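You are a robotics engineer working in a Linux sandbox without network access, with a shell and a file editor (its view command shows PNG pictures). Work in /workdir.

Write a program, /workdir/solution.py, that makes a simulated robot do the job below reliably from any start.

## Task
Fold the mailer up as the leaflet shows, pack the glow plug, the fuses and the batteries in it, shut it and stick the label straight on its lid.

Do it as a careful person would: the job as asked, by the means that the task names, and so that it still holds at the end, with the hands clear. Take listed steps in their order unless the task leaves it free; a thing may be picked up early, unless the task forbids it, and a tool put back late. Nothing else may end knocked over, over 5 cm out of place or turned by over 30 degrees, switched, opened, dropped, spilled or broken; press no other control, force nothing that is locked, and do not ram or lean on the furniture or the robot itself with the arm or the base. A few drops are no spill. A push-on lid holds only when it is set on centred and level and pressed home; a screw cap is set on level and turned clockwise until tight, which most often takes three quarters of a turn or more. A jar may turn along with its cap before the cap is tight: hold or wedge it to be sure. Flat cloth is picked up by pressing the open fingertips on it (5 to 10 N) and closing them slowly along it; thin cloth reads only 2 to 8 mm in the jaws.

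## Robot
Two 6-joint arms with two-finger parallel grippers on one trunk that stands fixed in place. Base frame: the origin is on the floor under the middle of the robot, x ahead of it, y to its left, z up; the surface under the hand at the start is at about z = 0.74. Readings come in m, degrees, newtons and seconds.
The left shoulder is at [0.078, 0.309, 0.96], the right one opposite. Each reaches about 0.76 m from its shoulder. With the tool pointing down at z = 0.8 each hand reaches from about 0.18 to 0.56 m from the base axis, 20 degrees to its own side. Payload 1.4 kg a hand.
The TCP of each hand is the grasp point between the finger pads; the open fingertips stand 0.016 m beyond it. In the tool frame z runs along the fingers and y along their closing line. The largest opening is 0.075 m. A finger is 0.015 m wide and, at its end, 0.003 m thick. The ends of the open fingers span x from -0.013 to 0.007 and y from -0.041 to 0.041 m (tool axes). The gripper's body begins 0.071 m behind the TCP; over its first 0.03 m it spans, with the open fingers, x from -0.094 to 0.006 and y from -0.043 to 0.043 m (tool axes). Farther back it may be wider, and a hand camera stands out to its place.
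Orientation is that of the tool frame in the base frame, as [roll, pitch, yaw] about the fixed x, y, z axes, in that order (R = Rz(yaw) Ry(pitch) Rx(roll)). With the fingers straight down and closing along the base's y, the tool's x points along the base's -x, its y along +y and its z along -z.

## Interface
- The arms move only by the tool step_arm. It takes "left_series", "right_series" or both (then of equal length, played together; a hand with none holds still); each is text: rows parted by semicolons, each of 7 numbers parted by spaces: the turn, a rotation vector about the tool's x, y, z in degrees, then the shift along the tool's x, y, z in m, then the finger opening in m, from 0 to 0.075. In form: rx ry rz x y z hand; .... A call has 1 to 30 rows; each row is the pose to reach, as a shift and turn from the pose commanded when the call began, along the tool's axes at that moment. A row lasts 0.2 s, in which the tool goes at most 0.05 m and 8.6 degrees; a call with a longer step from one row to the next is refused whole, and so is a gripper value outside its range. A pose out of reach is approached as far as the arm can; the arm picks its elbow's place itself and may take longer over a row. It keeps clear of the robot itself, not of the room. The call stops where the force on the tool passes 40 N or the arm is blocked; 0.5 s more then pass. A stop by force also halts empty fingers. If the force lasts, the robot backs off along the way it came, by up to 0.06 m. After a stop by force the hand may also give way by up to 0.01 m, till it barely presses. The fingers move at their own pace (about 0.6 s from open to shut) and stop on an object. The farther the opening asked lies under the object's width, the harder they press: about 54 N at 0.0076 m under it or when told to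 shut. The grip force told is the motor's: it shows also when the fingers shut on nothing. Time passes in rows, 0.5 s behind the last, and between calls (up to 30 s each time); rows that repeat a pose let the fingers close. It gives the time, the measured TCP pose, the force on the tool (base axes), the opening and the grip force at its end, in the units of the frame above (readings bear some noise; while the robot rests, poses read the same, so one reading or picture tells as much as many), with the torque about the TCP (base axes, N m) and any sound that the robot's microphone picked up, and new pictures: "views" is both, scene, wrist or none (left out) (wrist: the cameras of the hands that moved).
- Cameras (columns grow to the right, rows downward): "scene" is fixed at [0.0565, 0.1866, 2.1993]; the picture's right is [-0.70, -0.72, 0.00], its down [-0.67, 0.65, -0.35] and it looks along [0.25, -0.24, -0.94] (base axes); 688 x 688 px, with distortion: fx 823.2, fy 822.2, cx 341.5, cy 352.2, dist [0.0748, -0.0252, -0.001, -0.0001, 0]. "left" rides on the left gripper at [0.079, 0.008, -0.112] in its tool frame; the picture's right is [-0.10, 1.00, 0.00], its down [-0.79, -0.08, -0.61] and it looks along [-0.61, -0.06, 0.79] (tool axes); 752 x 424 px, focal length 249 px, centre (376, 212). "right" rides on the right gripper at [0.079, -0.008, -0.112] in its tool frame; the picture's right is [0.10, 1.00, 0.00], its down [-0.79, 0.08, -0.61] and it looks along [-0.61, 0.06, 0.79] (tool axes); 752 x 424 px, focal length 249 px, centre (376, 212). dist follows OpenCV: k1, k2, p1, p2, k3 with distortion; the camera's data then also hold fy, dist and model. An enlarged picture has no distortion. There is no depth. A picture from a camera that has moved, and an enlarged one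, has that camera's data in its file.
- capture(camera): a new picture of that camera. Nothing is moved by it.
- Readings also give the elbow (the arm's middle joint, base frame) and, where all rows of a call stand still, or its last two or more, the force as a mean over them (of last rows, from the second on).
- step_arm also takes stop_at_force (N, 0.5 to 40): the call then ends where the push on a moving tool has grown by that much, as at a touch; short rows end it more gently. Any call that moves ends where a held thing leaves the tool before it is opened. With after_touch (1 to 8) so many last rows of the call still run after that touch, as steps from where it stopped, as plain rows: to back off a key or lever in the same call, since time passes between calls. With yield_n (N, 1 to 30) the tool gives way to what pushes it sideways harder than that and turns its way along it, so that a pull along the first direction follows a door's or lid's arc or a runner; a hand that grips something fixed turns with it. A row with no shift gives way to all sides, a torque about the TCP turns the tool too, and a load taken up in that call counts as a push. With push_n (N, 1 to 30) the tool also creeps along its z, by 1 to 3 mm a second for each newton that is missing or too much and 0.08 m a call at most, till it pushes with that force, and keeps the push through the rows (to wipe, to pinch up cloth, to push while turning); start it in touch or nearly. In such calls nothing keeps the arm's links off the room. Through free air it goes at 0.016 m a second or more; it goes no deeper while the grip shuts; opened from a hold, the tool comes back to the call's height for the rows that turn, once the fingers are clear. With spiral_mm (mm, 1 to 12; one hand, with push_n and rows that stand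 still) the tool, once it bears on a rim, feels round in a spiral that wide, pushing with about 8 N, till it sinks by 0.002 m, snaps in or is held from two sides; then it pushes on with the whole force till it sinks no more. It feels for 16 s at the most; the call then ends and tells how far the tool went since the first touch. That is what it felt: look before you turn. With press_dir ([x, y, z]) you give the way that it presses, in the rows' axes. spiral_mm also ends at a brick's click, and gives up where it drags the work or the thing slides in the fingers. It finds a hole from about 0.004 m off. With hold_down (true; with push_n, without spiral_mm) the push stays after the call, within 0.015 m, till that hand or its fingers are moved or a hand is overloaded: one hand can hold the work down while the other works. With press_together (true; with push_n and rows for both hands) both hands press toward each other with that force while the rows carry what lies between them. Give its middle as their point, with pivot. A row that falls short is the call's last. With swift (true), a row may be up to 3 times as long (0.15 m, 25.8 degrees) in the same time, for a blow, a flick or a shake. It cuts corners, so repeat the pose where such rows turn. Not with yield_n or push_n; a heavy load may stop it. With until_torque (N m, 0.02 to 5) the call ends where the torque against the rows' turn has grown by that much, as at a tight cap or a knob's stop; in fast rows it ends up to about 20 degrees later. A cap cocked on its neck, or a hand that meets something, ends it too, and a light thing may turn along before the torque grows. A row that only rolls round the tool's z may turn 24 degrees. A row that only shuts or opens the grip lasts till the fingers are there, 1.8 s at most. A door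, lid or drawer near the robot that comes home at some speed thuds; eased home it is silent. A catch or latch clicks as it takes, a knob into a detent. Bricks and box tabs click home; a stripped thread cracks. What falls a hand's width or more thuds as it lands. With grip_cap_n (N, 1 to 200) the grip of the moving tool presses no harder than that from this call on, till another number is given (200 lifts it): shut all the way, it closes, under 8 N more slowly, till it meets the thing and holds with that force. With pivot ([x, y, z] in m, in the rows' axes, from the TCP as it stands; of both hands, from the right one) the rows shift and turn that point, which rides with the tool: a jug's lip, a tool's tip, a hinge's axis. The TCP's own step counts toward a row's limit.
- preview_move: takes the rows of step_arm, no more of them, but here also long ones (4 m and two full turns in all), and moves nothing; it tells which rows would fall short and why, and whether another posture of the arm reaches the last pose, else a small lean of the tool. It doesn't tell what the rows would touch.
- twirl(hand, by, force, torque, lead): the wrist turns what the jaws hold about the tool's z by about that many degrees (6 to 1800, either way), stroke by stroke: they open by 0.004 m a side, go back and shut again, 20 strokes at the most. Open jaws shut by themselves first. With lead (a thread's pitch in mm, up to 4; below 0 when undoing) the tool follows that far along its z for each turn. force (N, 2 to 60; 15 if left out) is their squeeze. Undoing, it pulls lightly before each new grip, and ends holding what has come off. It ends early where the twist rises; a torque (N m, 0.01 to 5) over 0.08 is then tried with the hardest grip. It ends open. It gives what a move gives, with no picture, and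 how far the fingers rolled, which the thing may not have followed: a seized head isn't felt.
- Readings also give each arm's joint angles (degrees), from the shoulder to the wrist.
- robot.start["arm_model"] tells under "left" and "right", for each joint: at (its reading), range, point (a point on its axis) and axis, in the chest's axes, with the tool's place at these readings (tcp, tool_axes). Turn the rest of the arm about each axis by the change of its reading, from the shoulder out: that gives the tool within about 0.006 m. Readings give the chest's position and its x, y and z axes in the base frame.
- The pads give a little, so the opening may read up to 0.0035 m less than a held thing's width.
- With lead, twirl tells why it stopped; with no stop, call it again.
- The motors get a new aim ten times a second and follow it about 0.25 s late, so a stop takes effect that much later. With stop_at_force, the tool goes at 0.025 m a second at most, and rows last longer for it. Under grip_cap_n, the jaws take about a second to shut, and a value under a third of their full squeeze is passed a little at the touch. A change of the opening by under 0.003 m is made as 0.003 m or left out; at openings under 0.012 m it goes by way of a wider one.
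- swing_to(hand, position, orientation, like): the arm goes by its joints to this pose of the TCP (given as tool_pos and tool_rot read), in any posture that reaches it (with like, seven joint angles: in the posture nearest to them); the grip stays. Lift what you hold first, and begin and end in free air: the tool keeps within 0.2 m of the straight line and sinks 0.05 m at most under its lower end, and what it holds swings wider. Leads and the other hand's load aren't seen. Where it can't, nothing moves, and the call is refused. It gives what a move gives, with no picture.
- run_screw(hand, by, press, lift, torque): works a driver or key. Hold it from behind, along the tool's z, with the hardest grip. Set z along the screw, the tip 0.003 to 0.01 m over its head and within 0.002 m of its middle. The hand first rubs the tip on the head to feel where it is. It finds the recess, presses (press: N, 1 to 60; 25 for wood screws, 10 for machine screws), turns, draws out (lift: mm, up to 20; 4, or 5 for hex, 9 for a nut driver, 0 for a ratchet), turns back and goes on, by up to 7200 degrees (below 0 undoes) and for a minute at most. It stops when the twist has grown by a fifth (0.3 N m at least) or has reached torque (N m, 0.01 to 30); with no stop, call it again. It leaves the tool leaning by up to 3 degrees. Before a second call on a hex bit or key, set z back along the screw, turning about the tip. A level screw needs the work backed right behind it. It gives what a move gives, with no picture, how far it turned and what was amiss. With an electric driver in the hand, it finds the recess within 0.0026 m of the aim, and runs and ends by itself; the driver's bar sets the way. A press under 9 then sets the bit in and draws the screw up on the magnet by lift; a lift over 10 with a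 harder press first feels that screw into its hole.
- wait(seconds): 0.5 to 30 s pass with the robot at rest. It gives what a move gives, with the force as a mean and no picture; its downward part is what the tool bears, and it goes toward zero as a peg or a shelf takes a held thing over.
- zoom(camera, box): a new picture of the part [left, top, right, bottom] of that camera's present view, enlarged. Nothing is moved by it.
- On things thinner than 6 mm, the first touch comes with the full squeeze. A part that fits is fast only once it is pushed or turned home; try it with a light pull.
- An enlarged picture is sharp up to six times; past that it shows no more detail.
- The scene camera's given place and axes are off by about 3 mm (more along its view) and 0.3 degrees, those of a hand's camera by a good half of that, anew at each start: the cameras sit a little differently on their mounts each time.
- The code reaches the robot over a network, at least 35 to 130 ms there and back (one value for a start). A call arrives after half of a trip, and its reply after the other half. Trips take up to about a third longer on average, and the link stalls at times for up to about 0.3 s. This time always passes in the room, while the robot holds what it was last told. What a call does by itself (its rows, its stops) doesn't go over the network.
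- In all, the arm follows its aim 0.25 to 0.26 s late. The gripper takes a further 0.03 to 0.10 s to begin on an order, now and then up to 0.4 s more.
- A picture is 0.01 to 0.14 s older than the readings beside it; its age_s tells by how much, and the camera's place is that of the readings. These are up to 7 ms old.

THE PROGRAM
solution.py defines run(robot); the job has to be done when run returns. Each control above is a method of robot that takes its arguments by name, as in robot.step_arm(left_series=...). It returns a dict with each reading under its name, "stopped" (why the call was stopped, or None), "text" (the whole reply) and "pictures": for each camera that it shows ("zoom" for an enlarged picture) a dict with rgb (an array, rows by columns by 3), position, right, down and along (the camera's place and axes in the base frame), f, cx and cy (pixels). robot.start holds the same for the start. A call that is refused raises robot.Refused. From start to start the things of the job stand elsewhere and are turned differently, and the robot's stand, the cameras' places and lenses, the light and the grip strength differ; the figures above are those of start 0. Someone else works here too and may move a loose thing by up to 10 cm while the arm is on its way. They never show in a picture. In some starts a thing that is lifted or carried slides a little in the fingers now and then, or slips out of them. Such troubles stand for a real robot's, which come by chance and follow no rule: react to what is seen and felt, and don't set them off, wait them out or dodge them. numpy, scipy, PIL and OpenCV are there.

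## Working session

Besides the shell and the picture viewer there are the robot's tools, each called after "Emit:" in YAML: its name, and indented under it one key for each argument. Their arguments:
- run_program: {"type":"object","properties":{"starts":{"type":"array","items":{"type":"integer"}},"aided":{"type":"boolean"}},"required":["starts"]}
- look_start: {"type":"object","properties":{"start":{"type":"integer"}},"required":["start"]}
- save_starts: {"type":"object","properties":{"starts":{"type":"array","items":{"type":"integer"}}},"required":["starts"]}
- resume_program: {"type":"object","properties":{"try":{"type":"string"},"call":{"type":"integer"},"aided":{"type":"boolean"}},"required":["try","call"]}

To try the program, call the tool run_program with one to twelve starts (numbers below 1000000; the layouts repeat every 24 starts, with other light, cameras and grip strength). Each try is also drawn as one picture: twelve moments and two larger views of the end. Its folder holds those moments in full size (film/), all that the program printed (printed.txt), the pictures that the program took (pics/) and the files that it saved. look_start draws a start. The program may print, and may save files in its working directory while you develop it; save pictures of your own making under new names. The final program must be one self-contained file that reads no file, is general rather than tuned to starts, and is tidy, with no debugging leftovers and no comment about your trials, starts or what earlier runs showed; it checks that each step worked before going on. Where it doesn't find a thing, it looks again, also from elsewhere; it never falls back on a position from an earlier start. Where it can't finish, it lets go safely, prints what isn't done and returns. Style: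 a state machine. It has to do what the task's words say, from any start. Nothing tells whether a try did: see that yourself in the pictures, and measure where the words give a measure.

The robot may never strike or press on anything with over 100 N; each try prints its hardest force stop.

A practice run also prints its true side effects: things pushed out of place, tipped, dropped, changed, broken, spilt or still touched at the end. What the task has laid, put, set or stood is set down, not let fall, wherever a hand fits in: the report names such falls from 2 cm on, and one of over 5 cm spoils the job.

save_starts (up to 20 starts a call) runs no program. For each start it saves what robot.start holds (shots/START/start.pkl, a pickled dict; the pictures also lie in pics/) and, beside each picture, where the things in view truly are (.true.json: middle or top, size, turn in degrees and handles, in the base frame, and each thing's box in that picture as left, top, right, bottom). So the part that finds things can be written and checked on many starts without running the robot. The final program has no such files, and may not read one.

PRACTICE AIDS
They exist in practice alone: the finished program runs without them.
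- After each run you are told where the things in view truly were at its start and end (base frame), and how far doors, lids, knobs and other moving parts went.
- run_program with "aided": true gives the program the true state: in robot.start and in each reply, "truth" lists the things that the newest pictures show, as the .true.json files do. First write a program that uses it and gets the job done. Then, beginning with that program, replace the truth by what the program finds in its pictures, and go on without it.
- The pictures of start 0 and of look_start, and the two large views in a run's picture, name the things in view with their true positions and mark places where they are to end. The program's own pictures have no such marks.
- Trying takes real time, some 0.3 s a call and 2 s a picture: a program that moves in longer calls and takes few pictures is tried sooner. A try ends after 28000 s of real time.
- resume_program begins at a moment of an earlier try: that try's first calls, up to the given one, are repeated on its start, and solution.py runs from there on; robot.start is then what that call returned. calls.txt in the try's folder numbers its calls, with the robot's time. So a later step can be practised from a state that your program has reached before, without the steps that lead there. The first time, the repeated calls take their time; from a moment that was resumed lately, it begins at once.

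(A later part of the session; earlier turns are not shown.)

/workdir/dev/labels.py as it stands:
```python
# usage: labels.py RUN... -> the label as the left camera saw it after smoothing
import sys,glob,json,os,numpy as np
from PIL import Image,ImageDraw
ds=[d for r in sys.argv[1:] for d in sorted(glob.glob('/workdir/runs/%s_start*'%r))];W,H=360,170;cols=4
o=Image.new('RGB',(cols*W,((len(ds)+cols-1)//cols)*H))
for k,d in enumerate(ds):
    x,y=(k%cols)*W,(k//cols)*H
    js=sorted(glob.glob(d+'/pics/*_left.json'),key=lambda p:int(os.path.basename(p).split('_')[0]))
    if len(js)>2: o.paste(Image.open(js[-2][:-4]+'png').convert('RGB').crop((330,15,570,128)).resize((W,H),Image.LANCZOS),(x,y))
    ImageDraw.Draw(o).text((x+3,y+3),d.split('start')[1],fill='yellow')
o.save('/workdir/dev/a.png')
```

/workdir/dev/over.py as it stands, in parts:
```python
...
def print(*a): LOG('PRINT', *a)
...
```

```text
truly, at the start (base frame, m): mailer middle [0.488, 0.048, 0.741], turned 88.0 degrees; glow plug middle [0.277, 0.226, 0.749], turned -159.0 degrees; mailer inside top [0.484, 0.048, 0.743], turned 88.0 degrees; fuses middle [0.302, 0.39, 0.748], turned -84.0 degrees; batteries middle [0.366, 0.423, 0.748], turned -70.0 degrees; label middle [0.478, -0.397, 0.815], turned -104.0 degrees; label feeder middle [0.517, -0.407, 0.777], turned -104.0 degrees; mailer right lid wing middle [0.322, 0.158, 0.741], turned to 0.0 degrees (shut 90.0, open 0.0); mailer right back ear middle [0.408, 0.166, 0.741], turned to 0.0 degrees (shut 90.0, open 0.0); mailer right inner wall middle [0.496, 0.234, 0.741], turned to 0.0 degrees (shut 90.0, open 0.0); mailer right wall top middle [0.494, 0.202, 0.741], turned to 0.0 degrees (shut 90.0, open 0.0); mailer lid middle [0.318, 0.055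, 0.741], turned to -0.0 degrees (shut 90.0, open 0.0); mailer tuck flap middle [0.238, 0.058, 0.741], turned to -0.0 degrees (shut 90.0, open 0.0); mailer right outer wall middle [0.493, 0.17, 0.741], turned to -0.0 degrees (shut 90.0, open 0.0); mailer back wall middle [0.402, 0.051, 0.741], turned to -0.0 degrees (shut 90.0, open 0.0); mailer left inner wall middle [0.48, -0.139, 0.741], turned to 0.0 degrees (shut 90.0, open 0.0)
truly, at the end (base frame, m): mailer middle [0.422, 0.002, 0.741], turned -89.0 degrees; label middle [0.423, 0.006, 0.799], turned -90.0 degrees; mailer left wall top middle [0.42, 0.092, 0.799], turned to 93.2 degrees (shut 90.0, open 0.0); mailer right wall top middle [0.423, -0.088, 0.8], turned to 82.6 degrees (shut 90.0, open 0.0); label feeder middle [0.517, -0.407, 0.777], turned -104.0 degrees; mailer left outer wall middle [0.42, 0.096, 0.771], turned to 89.5 degrees (shut 90.0, open 0.0); mailer right outer wall middle [0.423, -0.091, 0.771], turned to 89.6 degrees (shut 90.0, open 0.0); mailer left inner wall middle [0.42, 0.088, 0.771], turned to 86.1 degrees (shut 90.0, open 0.0); mailer right inner wall middle [0.423, -0.084, 0.772], turned to 96.6 degrees (shut 90.0, open 0.0); mailer left lid wing middle [0.421, 0.08, 0.776], turned to 100.6 degrees (shut 90.0, open 0.0); mailer front wall middle [0.365, 0.001, 0.77], turned to 89.4 degrees (shut 90.0, open 0.0); mailer tuck flap middle [0.368, 0.001, 0.769], turned to 88.0 degrees (shut 90.0, open 0.0); mailer lid middle [0.422, 0.002, 0.797], turned to 91.5 degrees (shut 90.0, open 0.0); mailer back wall middle [0.478, 0.003, 0.771], turned to 90.9 degrees (shut 90.0, open 0.0)
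truly, parts that move: mailer right lid wing turns from 90 (shut) to 0 (open) degrees: 0 at the start, 0 to 172 on the way, 98.9 at the end; mailer right back ear turns from 90 (shut) to 0 (open) degrees: 0 at the start, 0 to 146.6 on the way, 89.5 at the end; mailer right inner wall turns from 90 (shut) to 0 (open) degrees: 0 at the start, -1.1 to 103.9 on the way, 96.6 at the end; mailer right wall top turns from 90 (shut) to 0 (open) degrees: 0 at the start, -0.1 to 99.2 on the way, 82.6 at the end; mailer lid turns from 90 (shut) to 0 (open) degrees: -0 at the start, -9.8 to 91.5 on the way, 91.5 at the end; mailer tuck flap turns from 90 (shut) to 0 (open) degrees: -0 at the start, -0 to 116.2 on the way, 88 at the end; mailer right outer wall turns from 90 (shut) to 0 (open) degrees: -0 at the start, -0 to 90.4 on the way, 89.6 at the end; mailer back wall turns from 90 (shut) to 0 (open) degrees: -0 at the start, -0 to 132.1 on the way, 90.9 at the end
Stopped: smoothing the label: it is not seen to lie straight on the lid
Not done: sticking the label down straight

start 1075: the program ran to its end; ended at 1381 s after 933 calls; force stops 0; side effects: none; picture: runs/151_start1075/film.png
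truly, at the start (base frame, m): mailer middle [0.417, -0.001, 0.741], turned -123.0 degrees; glow plug middle [0.359, 0.457, 0.749], turned -142.0 degrees; mailer inside top [0.42, -0.003, 0.743], turned -123.0 degrees; fuses middle [0.342, 0.332, 0.748], turned 22.0 degrees; batteries middle [0.631, 0.27, 0.748], turned 143.0 degrees; label middle [0.596, -0.271, 0.815], turned -122.0 degrees; mailer left front ear middle [0.409, 0.141, 0.741], turned to -0.0 degrees (shut 90.0, open 0.0); mailer right inner wall middle [0.315, -0.158, 0.741], turned to 0.0 degrees (shut 90.0, open 0.0); mailer right wall top middle [0.333, -0.131, 0.741], turned to 0.0 degrees (shut 90.0, open 0.0); mailer front wall middle [0.345, 0.045, 0.741], turned to 0.0 degrees (shut 90.0, open 0.0); mailer right back ear middle [0.425, -0.143, 0.741], turned to 0.0 degrees (shut 90.0, open 0.0); mailer left wall top middle [0.501, 0.129, 0.741], turned to 0.0 degrees (shut 90.0, open 0.0); mailer left inner wall middle [0.518, 0.156, 0.741], turned to 0.0 degrees (shut 90.0, open 0.0); mailer left outer wall middle [0.483, 0.102, 0.741], turned to -0.0 degrees (shut 90.0, open 0.0); mailer right outer wall middle [0.35, -0.104, 0.741], turned to -0.0 degrees (shut 90.0, open 0.0); mailer right lid wing middle [0.504, -0.18, 0.741], turned to 0.0 degrees (shut 90.0, open 0.0)
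truly, at the end (base frame, m): mailer middle [0.402, -0.008, 0.741], turned -89.0 degrees; label middle [0.402, -0.003, 0.799], turned -89.0 degrees; mailer left wall top middle [0.401, 0.082, 0.799], turned to 92.8 degrees (shut 90.0, open 0.0); mailer right wall top middle [0.403, -0.098, 0.8], turned to 83.3 degrees (shut 90.0, open 0.0); mailer left outer wall middle [0.401, 0.086, 0.771], turned to 89.5 degrees (shut 90.0, open 0.0); mailer right outer wall middle [0.403, -0.101, 0.771], turned to 89.6 degrees (shut 90.0, open 0.0); mailer left inner wall middle [0.401, 0.078, 0.771], turned to 86.5 degrees (shut 90.0, open 0.0); mailer right inner wall middle [0.403, -0.094, 0.772], turned to 95.9 degrees (shut 90.0, open 0.0); mailer left lid wing middle [0.402, 0.07, 0.776], turned to 100.9 degrees (shut 90.0, open 0.0); mailer front wall middle [0.345, -0.009, 0.77], turned to 89.4 degrees (shut 90.0, open 0.0); mailer lid middle [0.403, -0.008, 0.797], turned to 91.5 degrees (shut 90.0, open 0.0); label feeder middle [0.631, -0.293, 0.777], turned -122.0 degrees; mailer back wall middle [0.458, -0.007, 0.771], turned to 90.9 degrees (shut 90.0, open 0.0)
truly, parts that move: mailer left front ear turns from 90 (shut) to 0 (open) degrees: -0 at the start, -8.6 to 143.3 on the way, 89.5 at the end; mailer right inner wall turns from 90 (shut) to 0 (open) degrees: 0 at the start, 0 to 104.7 on the way, 95.9 at the end; mailer right wall top turns from 90 (shut) to 0 (open) degrees: 0 at the start, 0 to 99.7 on the way, 83.3 at the end; mailer front wall turns from 90 (shut) to 0 (open) degrees: 0 at the start, 0 to 139 on the way, 89.4 at the end; mailer right back ear turns from 90 (shut) to 0 (open) degrees: 0 at the start, 0 to 138.3 on the way, 89.5 at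 the end; mailer left wall top turns from 90 (shut) to 0 (open) degrees: 0 at the start, -0.1 to 99.6 on the way, 92.8 at the end; mailer left inner wall turns from 90 (shut) to 0 (open) degrees: 0 at the start, -1.6 to 105.8 on the way, 86.5 at the end; mailer left outer wall turns from 90 (shut) to 0 (open) degrees: -0 at the start, -0.1 to 90.5 on the way, 89.5 at the end

start 1076: the program ran to its end; ended at 1372 s after 975 calls; force stops 0; side effects: none; picture: runs/151_start1076/film.png
truly, at the start (base frame, m): mailer middle [0.43, 0.029, 0.741], turned 169.0 degrees; glow plug middle [0.342, 0.237, 0.749], turned 74.0 degrees; mailer inside top [0.43, 0.025, 0.743], turned 169.0 degrees; fuses middle [0.62, 0.158, 0.748], turned -116.0 degrees; batteries middle [0.474, 0.239, 0.748], turned -46.0 degrees; label middle [0.425, -0.518, 0.815], turned -54.0 degrees; mailer right lid wing middle [0.297, -0.119, 0.741], turned to 0.0 degrees (shut 90.0, open 0.0); mailer right back ear middle [0.302, -0.032, 0.741], turned to 0.0 degrees (shut 90.0, open 0.0); mailer lid middle [0.398, -0.138, 0.741], turned to -0.0 degrees (shut 90.0, open 0.0); mailer back wall middle [0.414, -0.056, 0.741], turned to -0.0 degrees (shut 90.0, open 0.0); mailer right outer wall middle [0.31, 0.052, 0.741], turned to -0.0 degrees (shut 90.0, open 0.0); mailer tuck flap middle [0.383, -0.217, 0.741], turned to -0.0 degrees (shut 90.0, open 0.0); mailer right wall top middle [0.278, 0.058, 0.741], turned to -0.0 degrees (shut 90.0, open 0.0); mailer right inner wall middle [0.247, 0.064, 0.741], turned to -0.0 degrees (shut 90.0, open 0.0); mailer left lid wing middle [0.5, -0.158, 0.741], turned to 0.0 degrees (shut 90.0, open 0.0); mailer left back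 ear middle [0.527, -0.076, 0.741], turned to 0.0 degrees (shut 90.0, open 0.0)
truly, at the end (base frame, m): label middle [0.427, -0.16, 0.799], turned -91.0 degrees; label feeder middle [0.459, -0.494, 0.777], turned -54.0 degrees; mailer right wall top middle [0.43, -0.25, 0.8], turned to 81.9 degrees (shut 90.0, open 0.0); mailer right outer wall middle [0.43, -0.253, 0.771], turned to 89.6 degrees (shut 90.0, open 0.0); mailer right inner wall middle [0.43, -0.246, 0.772], turned to 97.4 degrees (shut 90.0, open 0.0); mailer left wall top middle [0.432, -0.07, 0.799], turned to 92.8 degrees (shut 90.0, open 0.0); mailer left outer wall middle [0.432, -0.066, 0.771], turned to 89.5 degrees (shut 90.0, open 0.0); mailer left inner wall middle [0.432, -0.073, 0.771], turned to 86.5 degrees (shut 90.0, open 0.0); mailer left lid wing middle [0.432, -0.081, 0.776], turned to 99.0 degrees (shut 90.0, open 0.0); mailer front wall middle [0.374, -0.159, 0.77], turned to 89.4 degrees (shut 90.0, open 0.0); mailer tuck flap middle [0.377, -0.159, 0.769], turned to 88.0 degrees (shut 90.0, open 0.0); mailer lid middle [0.432, -0.16, 0.797], turned to 91.5 degrees (shut 90.0, open 0.0); mailer back wall middle [0.487, -0.16, 0.771], turned to 90.9 degrees (shut 90.0, open 0.0)
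truly, parts that move: mailer right lid wing turns from 90 (shut) to 0 (open) degrees: 0 at the start, 0 to 172 on the way, 98.7 at the end; mailer right back ear turns from 90 (shut) to 0 (open) degrees: 0 at the start, 0 to 140 on the way, 89.5 at the end; mailer lid turns from 90 (shut) to 0 (open) degrees: -0 at the start, -9.8 to 91.5 on the way, 91.5 at the end; mailer back wall turns from 90 (shut) to 0 (open) degrees: -0 at the start, -0 to 132.3 on the way, 90.9 at the end; mailer right outer wall turns from 90 (shut) to 0 (open) degrees: -0 at the start, -0 to 90.5 on the way, 89.6 at the end; mailer tuck flap turns from 90 (shut) to 0 (open) degrees: -0 at the start, -0 to 116.4 on the way, 88 at the end; mailer right wall top turns from 90 (shut) to 0 (open) degrees: -0 at the start, -0 to 99.5 on the way, 81.9 at the end; mailer right inner wall turns from 90 (shut) to 0 (open) degrees: -0 at the start, -0.8 to 107.1 on the way, 97.4 at the end

start 1077: the program ran to its end; ended at 1151 s after 801 calls; force stops 0; side effects: none; picture: runs/151_start1077/film.png
truly, at the start (base frame, m): mailer middle [0.479, 0.113, 0.741], turned 30.0 degrees; glow plug middle [0.571, 0.367, 0.749], turned -19.0 degrees; mailer inside top [0.477, 0.117, 0.743], turned 30.0 degrees; fuses middle [0.349, 0.496, 0.748], turned 96.0 degrees; batteries middle [0.561, 0.467, 0.748], turned -168.0 degrees; label middle [0.654, -0.166, 0.815], turned -102.0 degrees; mailer left inner wall middle [0.318, 0.019, 0.741], turned to 0.0 degrees (shut 90.0, open 0.0); mailer left wall top middle [0.345, 0.035, 0.741], turned to -0.0 degrees (shut 90.0, open 0.0); mailer tuck flap middle [0.353, 0.329, 0.741], turned to -0.0 degrees (shut 90.0, open 0.0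); mailer left outer wall middle [0.373, 0.052, 0.741], turned to -0.0 degrees (shut 90.0, open 0.0); mailer left back ear middle [0.337, 0.128, 0.741], turned to 0.0 degrees (shut 90.0, open 0.0); mailer lid middle [0.393, 0.26, 0.741], turned to -0.0 degrees (shut 90.0, open 0.0); mailer left front ear middle [0.422, -0.017, 0.741], turned to -0.0 degrees (shut 90.0, open 0.0); mailer left lid wing middle [0.304, 0.208, 0.741], turned to 0.0 degrees (shut 90.0, open 0.0); mailer right lid wing middle [0.482, 0.313, 0.741], turned to 0.0 degrees (shut 90.0, open 0.0); mailer back wall middle [0.436, 0.187, 0.741], turned to -0.0 degrees (shut 90.0, open 0.0)
truly, at the end (base frame, m): mailer middle [0.407, -0.016, 0.741], turned -90.0 degrees; label middle [0.401, -0.016, 0.799], turned -93.0 degrees; mailer left wall top middle [0.407, 0.074, 0.799], turned to 91.8 degrees (shut 90.0, open 0.0); mailer right wall top middle [0.407, -0.106, 0.8], turned to 82.2 degrees (shut 90.0, open 0.0); mailer left outer wall middle [0.407, 0.078, 0.771], turned to 89.5 degrees (shut 90.0, open 0.0); mailer right outer wall middle [0.407, -0.109, 0.771], turned to 89.6 degrees (shut 90.0, open 0.0); mailer left inner wall middle [0.407, 0.071, 0.771], turned to 87.5 degrees (shut 90.0, open 0.0); mailer right inner wall middle [0.407, -0.102, 0.772], turned to 97.1 degrees (shut 90.0, open 0.0); mailer left lid wing middle [0.408, 0.063, 0.776], turned to 98.7 degrees (shut 90.0, open 0.0); mailer front wall middle [0.35, -0.016, 0.77], turned to 89.4 degrees (shut 90.0, open 0.0); mailer tuck flap middle [0.353, -0.016, 0.769], turned to 88.0 degrees (shut 90.0, open 0.0); mailer lid middle [0.408, -0.016, 0.797], turned to 91.5 degrees (shut 90.0, open 0.0)
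truly, parts that move: mailer left inner wall turns from 90 (shut) to 0 (open) degrees: 0 at the start, -1.6 to 107.3 on the way, 87.5 at the end; mailer left wall top turns from 90 (shut) to 0 (open) degrees: -0 at the start, -0 to 99 on the way, 91.8 at the end; mailer tuck flap turns from 90 (shut) to 0 (open) degrees: -0 at the start, -0 to 112.6 on the way, 88 at the end; mailer left outer wall turns from 90 (shut) to 0 (open) degrees: -0 at the start, -0 to 90.5 on the way, 89.5 at the end; mailer left back ear turns from 90 (shut) to 0 (open) degrees: 0 at the start, 0 to 138.2 on the way, 89.5 at the end; mailer lid turns from 90 (shut) to 0 (open) degrees: -0 at the start, -8.8 to 91.5 on the way, 91.5 at the end; mailer left front ear turns from 90 (shut) to 0 (open) degrees: -0 at the start, -9.1 to 170.2 on the way, 89.5 at the end; mailer left lid wing turns from 90 (shut) to 0 (open) degrees: 0 at the start, 0 to 172 on the way, 98.7 at the end

start 1078: the program ran to its end; ended at 1361 s after 915 calls; force stops 0; side effects: none; picture: runs/151_start1078/film.png
truly, at the start (base frame, m): mailer middle [0.377, -0.014, 0.741], turned -98.0 degrees; glow plug middle [0.358, 0.307, 0.749], turned 74.0 degrees; mailer inside top [0.381, -0.014, 0.743], turned -98.0 degrees; fuses middle [0.653, 0.159, 0.748], turned 16.0 degrees; batteries middle [0.53, 0.198, 0.748], turned 45.0 degrees; label middle [0.433, -0.455, 0.815], turned -56.0 degrees; mailer left inner wall middle [0.404, 0.171, 0.741], turned to 0.0 degrees (shut 90.0, open 0.0); mailer left wall top middle [0.399, 0.139, 0.741], turned to 0.0 degrees (shut 90.0, open 0.0); mailer left front ear middle [0.31, 0.112, 0.741], turned to -0.0 degrees (shut 90.0, open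 0.0); mailer left outer wall middle [0.395, 0.107, 0.741], turned to -0.0 degrees (shut 90.0, open 0.0); mailer left back ear middle [0.477, 0.088, 0.741], turned to 0.0 degrees (shut 90.0, open 0.0); mailer right front ear middle [0.277, -0.115, 0.741], turned to -0.0 degrees (shut 90.0, open 0.0); mailer right wall top middle [0.354, -0.167, 0.741], turned to 0.0 degrees (shut 90.0, open 0.0); mailer right outer wall middle [0.359, -0.135, 0.741], turned to -0.0 degrees (shut 90.0, open 0.0); mailer right inner wall middle [0.349, -0.198, 0.741], turned to 0.0 degrees (shut 90.0, open 0.0); mailer front wall middle [0.292, -0.001, 0.741], turned to 0.0 degrees (shut 90.0, open 0.0)
truly, at the end (base frame, m): mailer middle [0.436, -0.141, 0.741], turned -88.0 degrees; label middle [0.438, -0.135, 0.799], turned -89.0 degrees; label feeder middle [0.467, -0.432, 0.777], turned -56.0 degrees; mailer right wall top middle [0.438, -0.231, 0.8], turned to 80.6 degrees (shut 90.0, open 0.0); mailer right outer wall middle [0.438, -0.234, 0.771], turned to 89.6 degrees (shut 90.0, open 0.0); mailer right inner wall middle [0.438, -0.227, 0.772], turned to 98.6 degrees (shut 90.0, open 0.0); mailer left wall top middle [0.433, -0.051, 0.8], turned to 87.0 degrees (shut 90.0, open 0.0); mailer left outer wall middle [0.433, -0.047, 0.771], turned to 89.5 degrees (shut 90.0, open 0.0); mailer left inner wall middle [0.433, -0.054, 0.771], turned to 92.3 degrees (shut 90.0, open 0.0); mailer left lid wing middle [0.434, -0.063, 0.776], turned to 100.6 degrees (shut 90.0, open 0.0); mailer front wall middle [0.379, -0.142, 0.77], turned to 89.4 degrees (shut 90.0, open 0.0); mailer tuck flap middle [0.382, -0.142, 0.769], turned to 88.0 degrees (shut 90.0, open 0.0); mailer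 lid middle [0.436, -0.141, 0.797], turned to 91.5 degrees (shut 90.0, open 0.0); mailer back wall middle [0.492, -0.139, 0.771], turned to 90.9 degrees (shut 90.0, open 0.0)
truly, parts that move: mailer left inner wall turns from 90 (shut) to 0 (open) degrees: 0 at the start, -0.9 to 107.4 on the way, 92.3 at the end; mailer left wall top turns from 90 (shut) to 0 (open) degrees: 0 at the start, 0 to 99.7 on the way, 87 at the end; mailer left front ear turns from 90 (shut) to 0 (open) degrees: -0 at the start, -4.4 to 158.8 on the way, 89.5 at the end; mailer left outer wall turns from 90 (shut) to 0 (open) degrees: -0 at the start, -0 to 90.5 on the way, 89.5 at the end; mailer left back ear turns from 90 (shut) to 0 (open) degrees: 0 at the start, -0.1 to 146.6 on the way, 89.5 at the end; mailer right front ear turns from 90 (shut) to 0 (open) degrees: -0 at the start, -4.4 to 160.2 on the way, 89.5 at the end; mailer right wall top turns from 90 (shut) to 0 (open) degrees: 0 at the start, 0 to 99.2 on the way, 80.6 at the end; mailer right outer wall turns from 90 (shut) to 0 (open) degrees: -0 at the start, -0 to 90.5 on the way, 89.6 at the end

start 1079: the program ran to its end; ended at 1239 s after 850 calls; force stops 0; side effects: none; picture: runs/151_start1079/film.png
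truly, at the start (base frame, m): mailer middle [0.461, -0.016, 0.741], turned -80.0 degrees; glow plug middle [0.603, 0.339, 0.749], turned 98.0 degrees; mailer inside top [0.465, -0.015, 0.743], turned -80.0 degrees; fuses middle [0.688, 0.2, 0.748], turned -101.0 degrees; batteries middle [0.609, 0.213, 0.748], turned -153.0 degrees; label middle [0.613, -0.315, 0.815], turned -99.0 degrees; mailer left inner wall middle [0.43, 0.168, 0.741], turned to 0.0 degrees (shut 90.0, open 0.0); mailer left wall top middle [0.435, 0.137, 0.741], turned to 0.0 degrees (shut 90.0, open 0.0); mailer left front ear middle [0.359, 0.083, 0.741], turned to -0.0 degrees (shut 90.0, open 0.0); mailer left outer wall middle [0.441, 0.105, 0.741], turned to -0.0 degrees (shut 90.0, open 0.0); mailer left back ear middle [0.525, 0.111, 0.741], turned to 0.0 degrees (shut 90.0, open 0.0); mailer front wall middle [0.377, -0.03, 0.741], turned to 0.0 degrees (shut 90.0, open 0.0); mailer left lid wing middle [0.612, 0.114, 0.741], turned to 0.0 degrees (shut 90.0, open 0.0); mailer back wall middle [0.545, -0.002, 0.741], turned to -0.0 degrees (shut 90.0, open 0.0); mailer right front ear middle [0.397, -0.143, 0.741], turned to -0.0 degrees (shut 90.0, open 0.0); mailer right inner wall middle [0.492, -0.2, 0.741], turned to 0.0 degrees (shut 90.0, open 0.0)
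truly, at the end (base frame, m): mailer middle [0.415, -0.007, 0.741], turned -87.0 degrees; label middle [0.42, -0.009, 0.799], turned -86.0 degrees; mailer right wall top middle [0.419, -0.097, 0.8], turned to 80.5 degrees (shut 90.0, open 0.0); mailer left wall top middle [0.411, 0.083, 0.8], turned to 81.7 degrees (shut 90.0, open 0.0); mailer right outer wall middle [0.419, -0.1, 0.771], turned to 89.6 degrees (shut 90.0, open 0.0); mailer left outer wall middle [0.411, 0.087, 0.771], turned to 89.6 degrees (shut 90.0, open 0.0); mailer right inner wall middle [0.419, -0.093, 0.772], turned to 98.7 degrees (shut 90.0, open 0.0); mailer left inner wall middle [0.411, 0.08, 0.772], turned to 97.5 degrees (shut 90.0, open 0.0); mailer front wall middle [0.358, -0.009, 0.77], turned to 89.4 degrees (shut 90.0, open 0.0); mailer tuck flap middle [0.361, -0.009, 0.769], turned to 88.0 degrees (shut 90.0, open 0.0); mailer lid middle [0.416, -0.007, 0.797], turned to 91.5 degrees (shut 90.0, open 0.0); label feeder middle [0.653, -0.321, 0.777], turned -99.0 degrees; mailer back wall middle [0.471, -0.004, 0.771], turned to 90.9 degrees (shut 90.0, open 0.0)
truly, parts that move: mailer left inner wall turns from 90 (shut) to 0 (open) degrees: 0 at the start, -1.1 to 111.4 on the way, 97.5 at the end; mailer left wall top turns from 90 (shut) to 0 (open) degrees: 0 at the start, 0 to 98.6 on the way, 81.7 at the end; mailer left front ear turns from 90 (shut) to 0 (open) degrees: -0 at the start, -3.1 to 168.6 on the way, 89.5 at the end; mailer left outer wall turns from 90 (shut) to 0 (open) degrees: -0 at the start, -0.2 to 90.5 on the way, 89.6 at the end; mailer left back ear turns from 90 (shut) to 0 (open) degrees: 0 at the start, 0 to 142.7 on the way, 89.5 at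 the end; mailer front wall turns from 90 (shut) to 0 (open) degrees: 0 at the start, 0 to 136.2 on the way, 89.4 at the end; mailer left lid wing turns from 90 (shut) to 0 (open) degrees: 0 at the start, 0 to 172 on the way, 98.5 at the end; mailer back wall turns from 90 (shut) to 0 (open) degrees: -0 at the start, -0 to 132.6 on the way, 90.9 at the end
```

```bash
cd /workdir; cmp solution.py /tmp/solution_151.py && echo same; python3 dev/labels.py 151; cp dev/a.png dev/b.png; n=$(ls runs/151_start1074/pics/*.png | tail -16 | head -1 | xargs basename | cut -d_ -f1); ls runs/151_start1074/pics/*.png | sort -V | tail -16 | xargs -n1 basename | tr '\n' ' '; python3 - <<'E'
import glob,os,cv2,numpy as np
fs=sorted(glob.glob('runs/151_start1074/pics/*.png'),key=lambda f:int(os.path.basename(f).split('_')[0]))[-12:]
ims=[]
for f in fs:
    im=cv2.resize(cv2.imread(f),(500,282)); cv2.putText(im,os.path.basename(f)[:-4],(4,18),0,.6,(0,255,255),2); ims.append(im)
cv2.imwrite('dev/a.png',np.vstack([np.hstack(ims[i:i+3]) for i in range(0,12,3)]))
E
grep -vE "^[0-9]+ [0-9.]+ s (step_arm|wait|capture|swing_to|zoom)$" runs/151_start1069/calls.txt runs/151_start1074/calls.txt | head; sed -n '/def label_on_lid/,/^    def \|^$^$/p' src/45_goods.py | head -30
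```

```text
same
1014_left.png 1015_right.png 1035_left.png 1036_right.png 1053_left.png 1054_right.png 1055_left.png 1056_right.png 1057_scene.png 1061_left.png 1062_right.png 1080_left.png 1081_right.png 1082_left.png 1083_right.png 1084_scene.png     def label_on_lid(self):
        """The label's pose in the mailer's frame as the cameras show it on the lid, or None."""
        for camera in HANDS + ('scene',):
            picture = self.rig.picture(camera)
            T = Label(LID, on_feeder=False).sight(picture, inv(self.mailer.M) @ self.mailer.camera(picture))
            LOG('  on lid', camera, None if T is None else (T[:3, 3], bearing(T[:3, 0])))
            if T is not None and np.linalg.norm(T[:2, 3]) < 90:
                return T
        return None
```

View /workdir/dev/a.png

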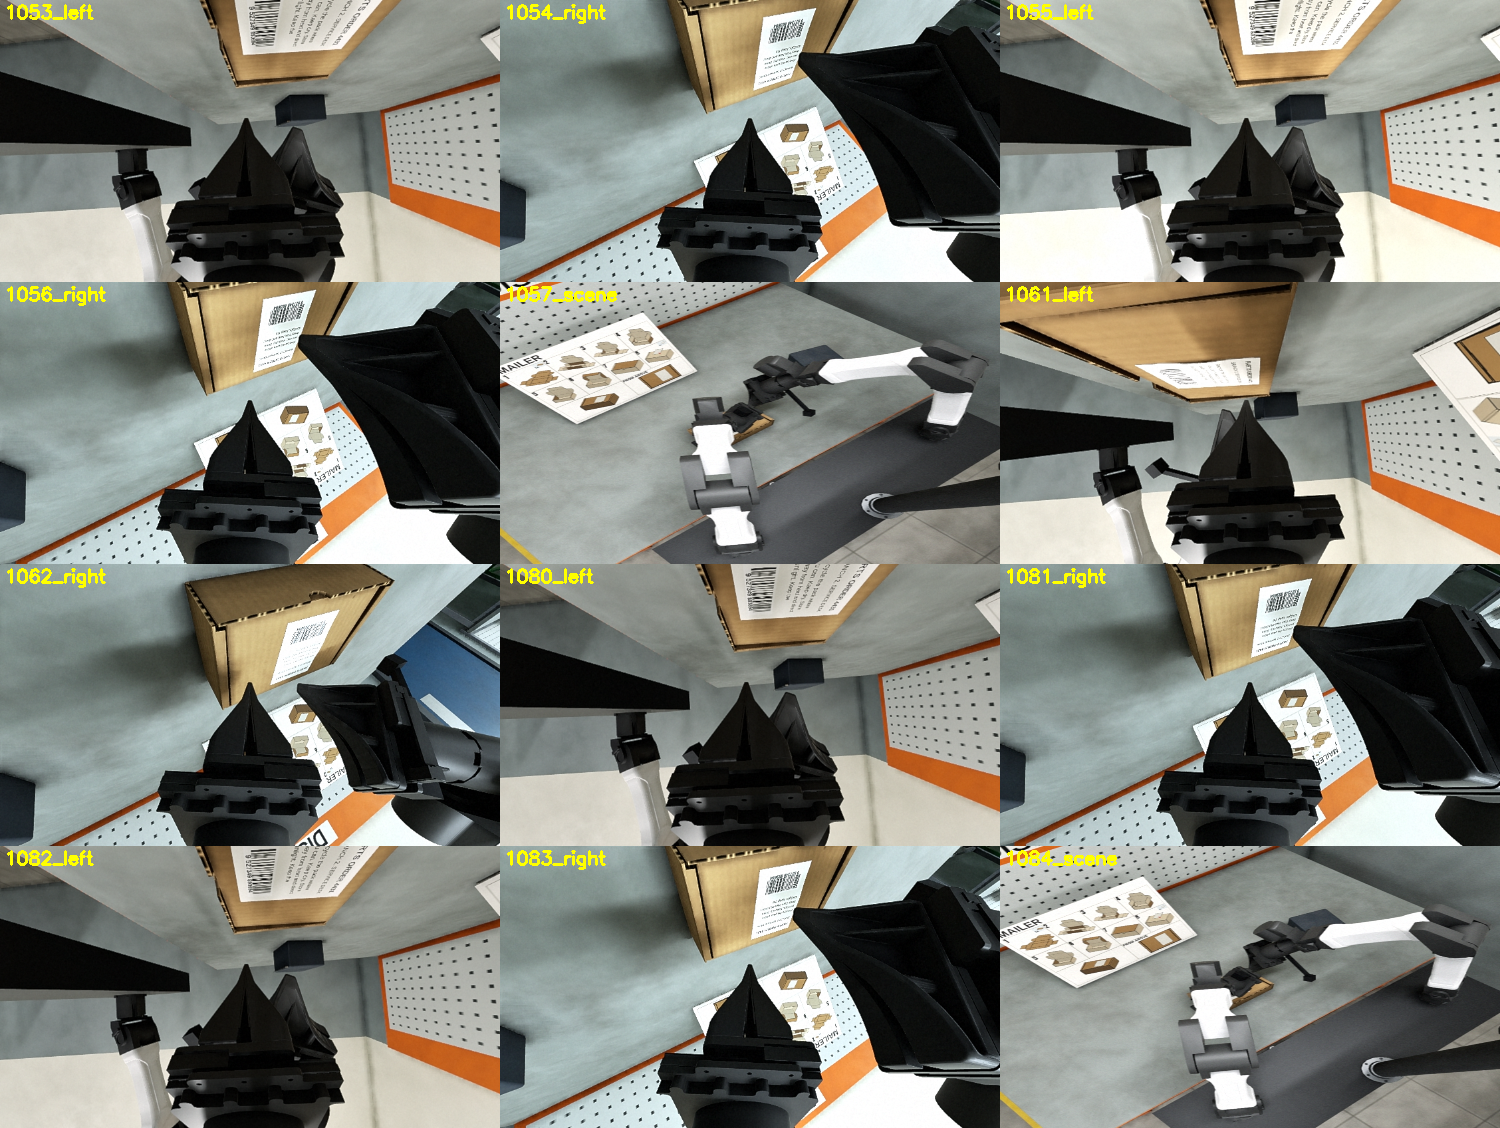

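View /workdir/dev/b.png

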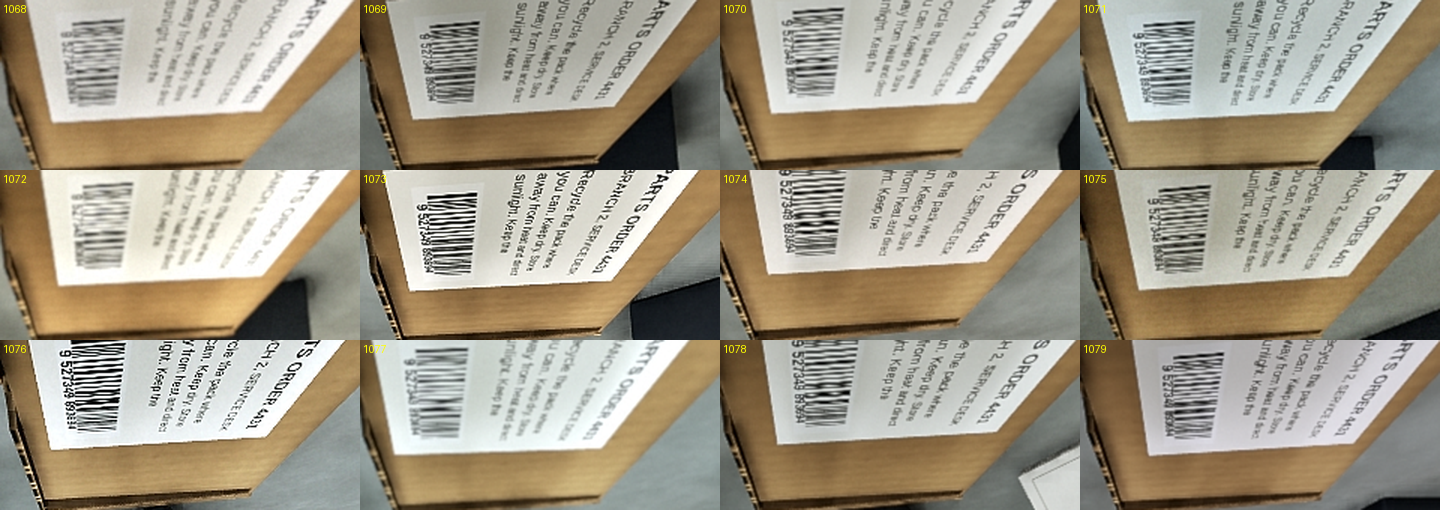

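```bash
cd /workdir; timeout 150 python3 - <<'E'
import glob,os,cv2,numpy as np
out=[]
for d in sorted(glob.glob('runs/151_*')):
    fs=sorted(glob.glob(d+'/pics/*_left.png')+glob.glob(d+'/pics/*_right.png'),key=lambda f:int(os.path.basename(f).split('_')[0]))
    best=(-1,None)
    for f in fs[int(len(fs)*.62):]:
        im=cv2.imread(f);h=cv2.cvtColor(im,cv2.COLOR_BGR2HSV);H,S,V=[h[...,i].astype(int) for i in range(3)]
        card=((H>8)&(H<25)&(S>80)&(V>25)).astype(np.uint8)
        near=cv2.blur(card.astype(np.float32),(121,121))>.45
        ms=[(m&(S>110)&(V>35)&near) for m in ((H>50)&(H<85),(H>100)&(H<125),(H<5)|(H>172))]
        s=min(m.sum() for m in ms)
        if s>best[0]:best=(s,f)
    im=cv2.resize(cv2.imread(best[1]),(500,282));im=np.clip(255*(im/255.)**.75,0,255).astype('uint8')
    cv2.putText(im,d[-4:]+' '+os.path.basename(best[1])[:-4],(4,18),0,.6,(0,255,255),2);out.append(im)
cv2.imwrite('dev/a.png',np.vstack([np.hstack(out[i:i+3]) for i in range(0,12,3)]))
E
cmp solution.py /tmp/solution_151.py && cmp solution.py runs/151_start1079/solution.py && echo tested file in place
```

```text
tested file in place
```

View /workdir/dev/a.png

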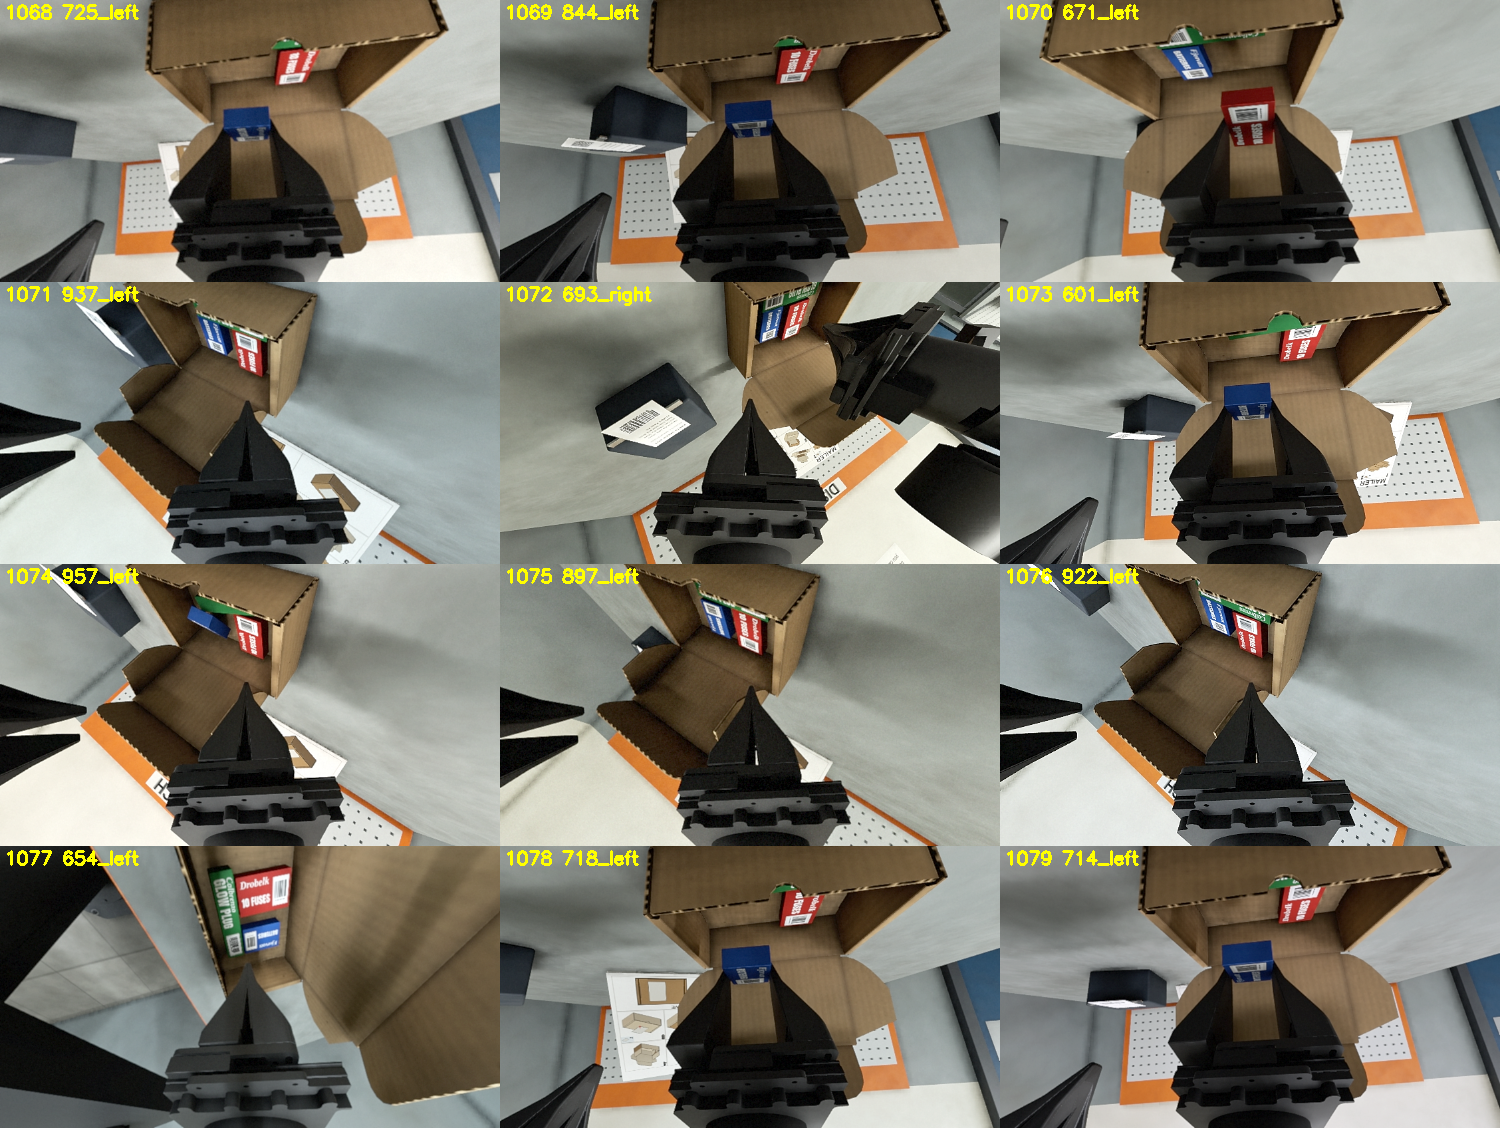

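```bash
cd /workdir; timeout 100 python3 - <<'E'
import glob,os,cv2,numpy as np
out=[]
def add(f,s):
    im=cv2.resize(cv2.imread(f),(500,282));im=np.clip(255*(im/255.)**.75,0,255).astype('uint8')
    cv2.putText(im,'%d %s'%(s,os.path.basename(f)[:-4]),(4,18),0,.6,(0,255,255),2);out.append(im)
num=lambda f:int(os.path.basename(f).split('_')[0])
def score(f):
    h=cv2.cvtColor(cv2.imread(f),cv2.COLOR_BGR2HSV);H,S,V=[h[...,i].astype(int) for i in range(3)]
    near=cv2.blur(((H>8)&(H<25)&(S>80)&(V>25)).astype(np.float32),(121,121))>.35
    return min((m&(S>110)&(V>35)&near).sum() for m in ((H>50)&(H<85),(H>100)&(H<125),(H<5)|(H>172)))
for s,n in ((1068,725),(1069,844),(1070,671),(1073,601),(1078,718),(1079,714)):
    add(max([f for f in glob.glob('runs/151_start%d/pics/*t.png'%s) if num(f)>n+25],key=score),s)
fs=sorted([f for f in glob.glob('runs/151_start1074/pics/*t.png') if 760<num(f)<960],key=num)
good=[f for f in fs if score(f)>150];print([os.path.basename(f) for f in good])
for i in np.linspace(0,len(good)-1,6).astype(int): add(good[i],1074)
cv2.imwrite('dev/a.png',np.vstack([np.hstack(out[i:i+3]) for i in range(0,12,3)]))
E
```

```text
['843_left.png', '861_left.png', '862_right.png', '863_left.png', '870_left.png', '871_right.png', '879_left.png', '894_left.png', '899_right.png', '904_left.png', '905_right.png', '914_right.png', '930_right.png', '933_left.png', '934_right.png', '938_right.png', '943_left.png', '944_right.png', '957_left.png', '958_right.png']
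```

View /workdir/dev/a.png

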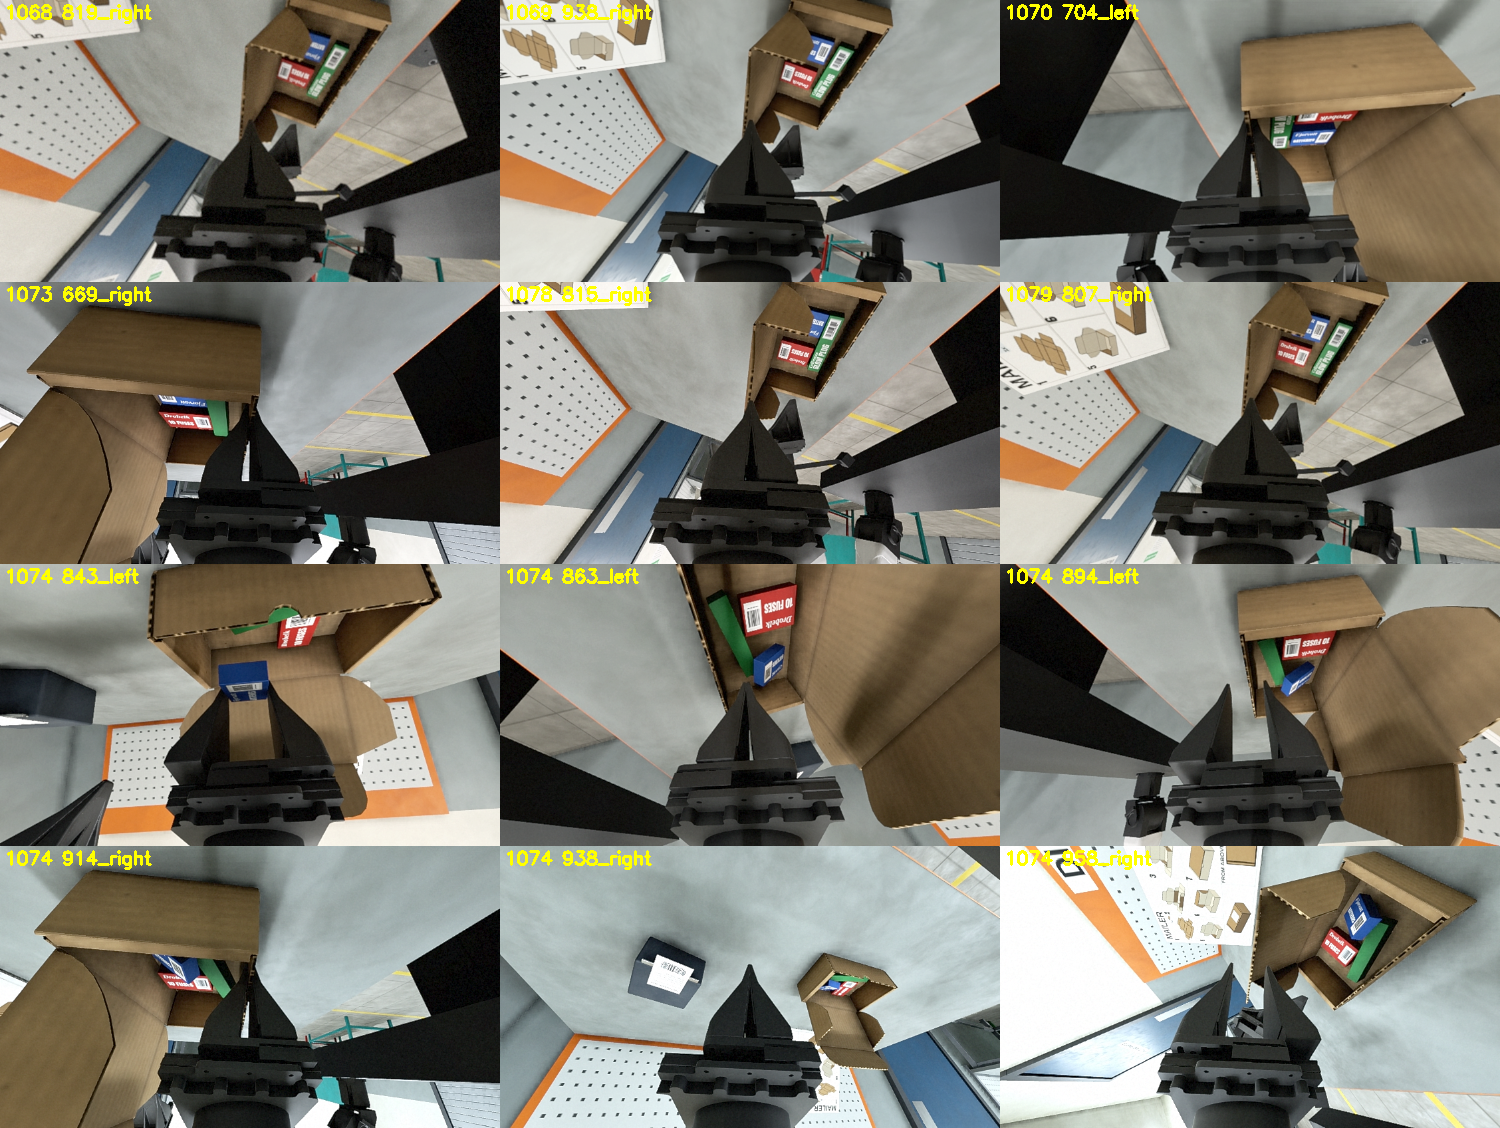

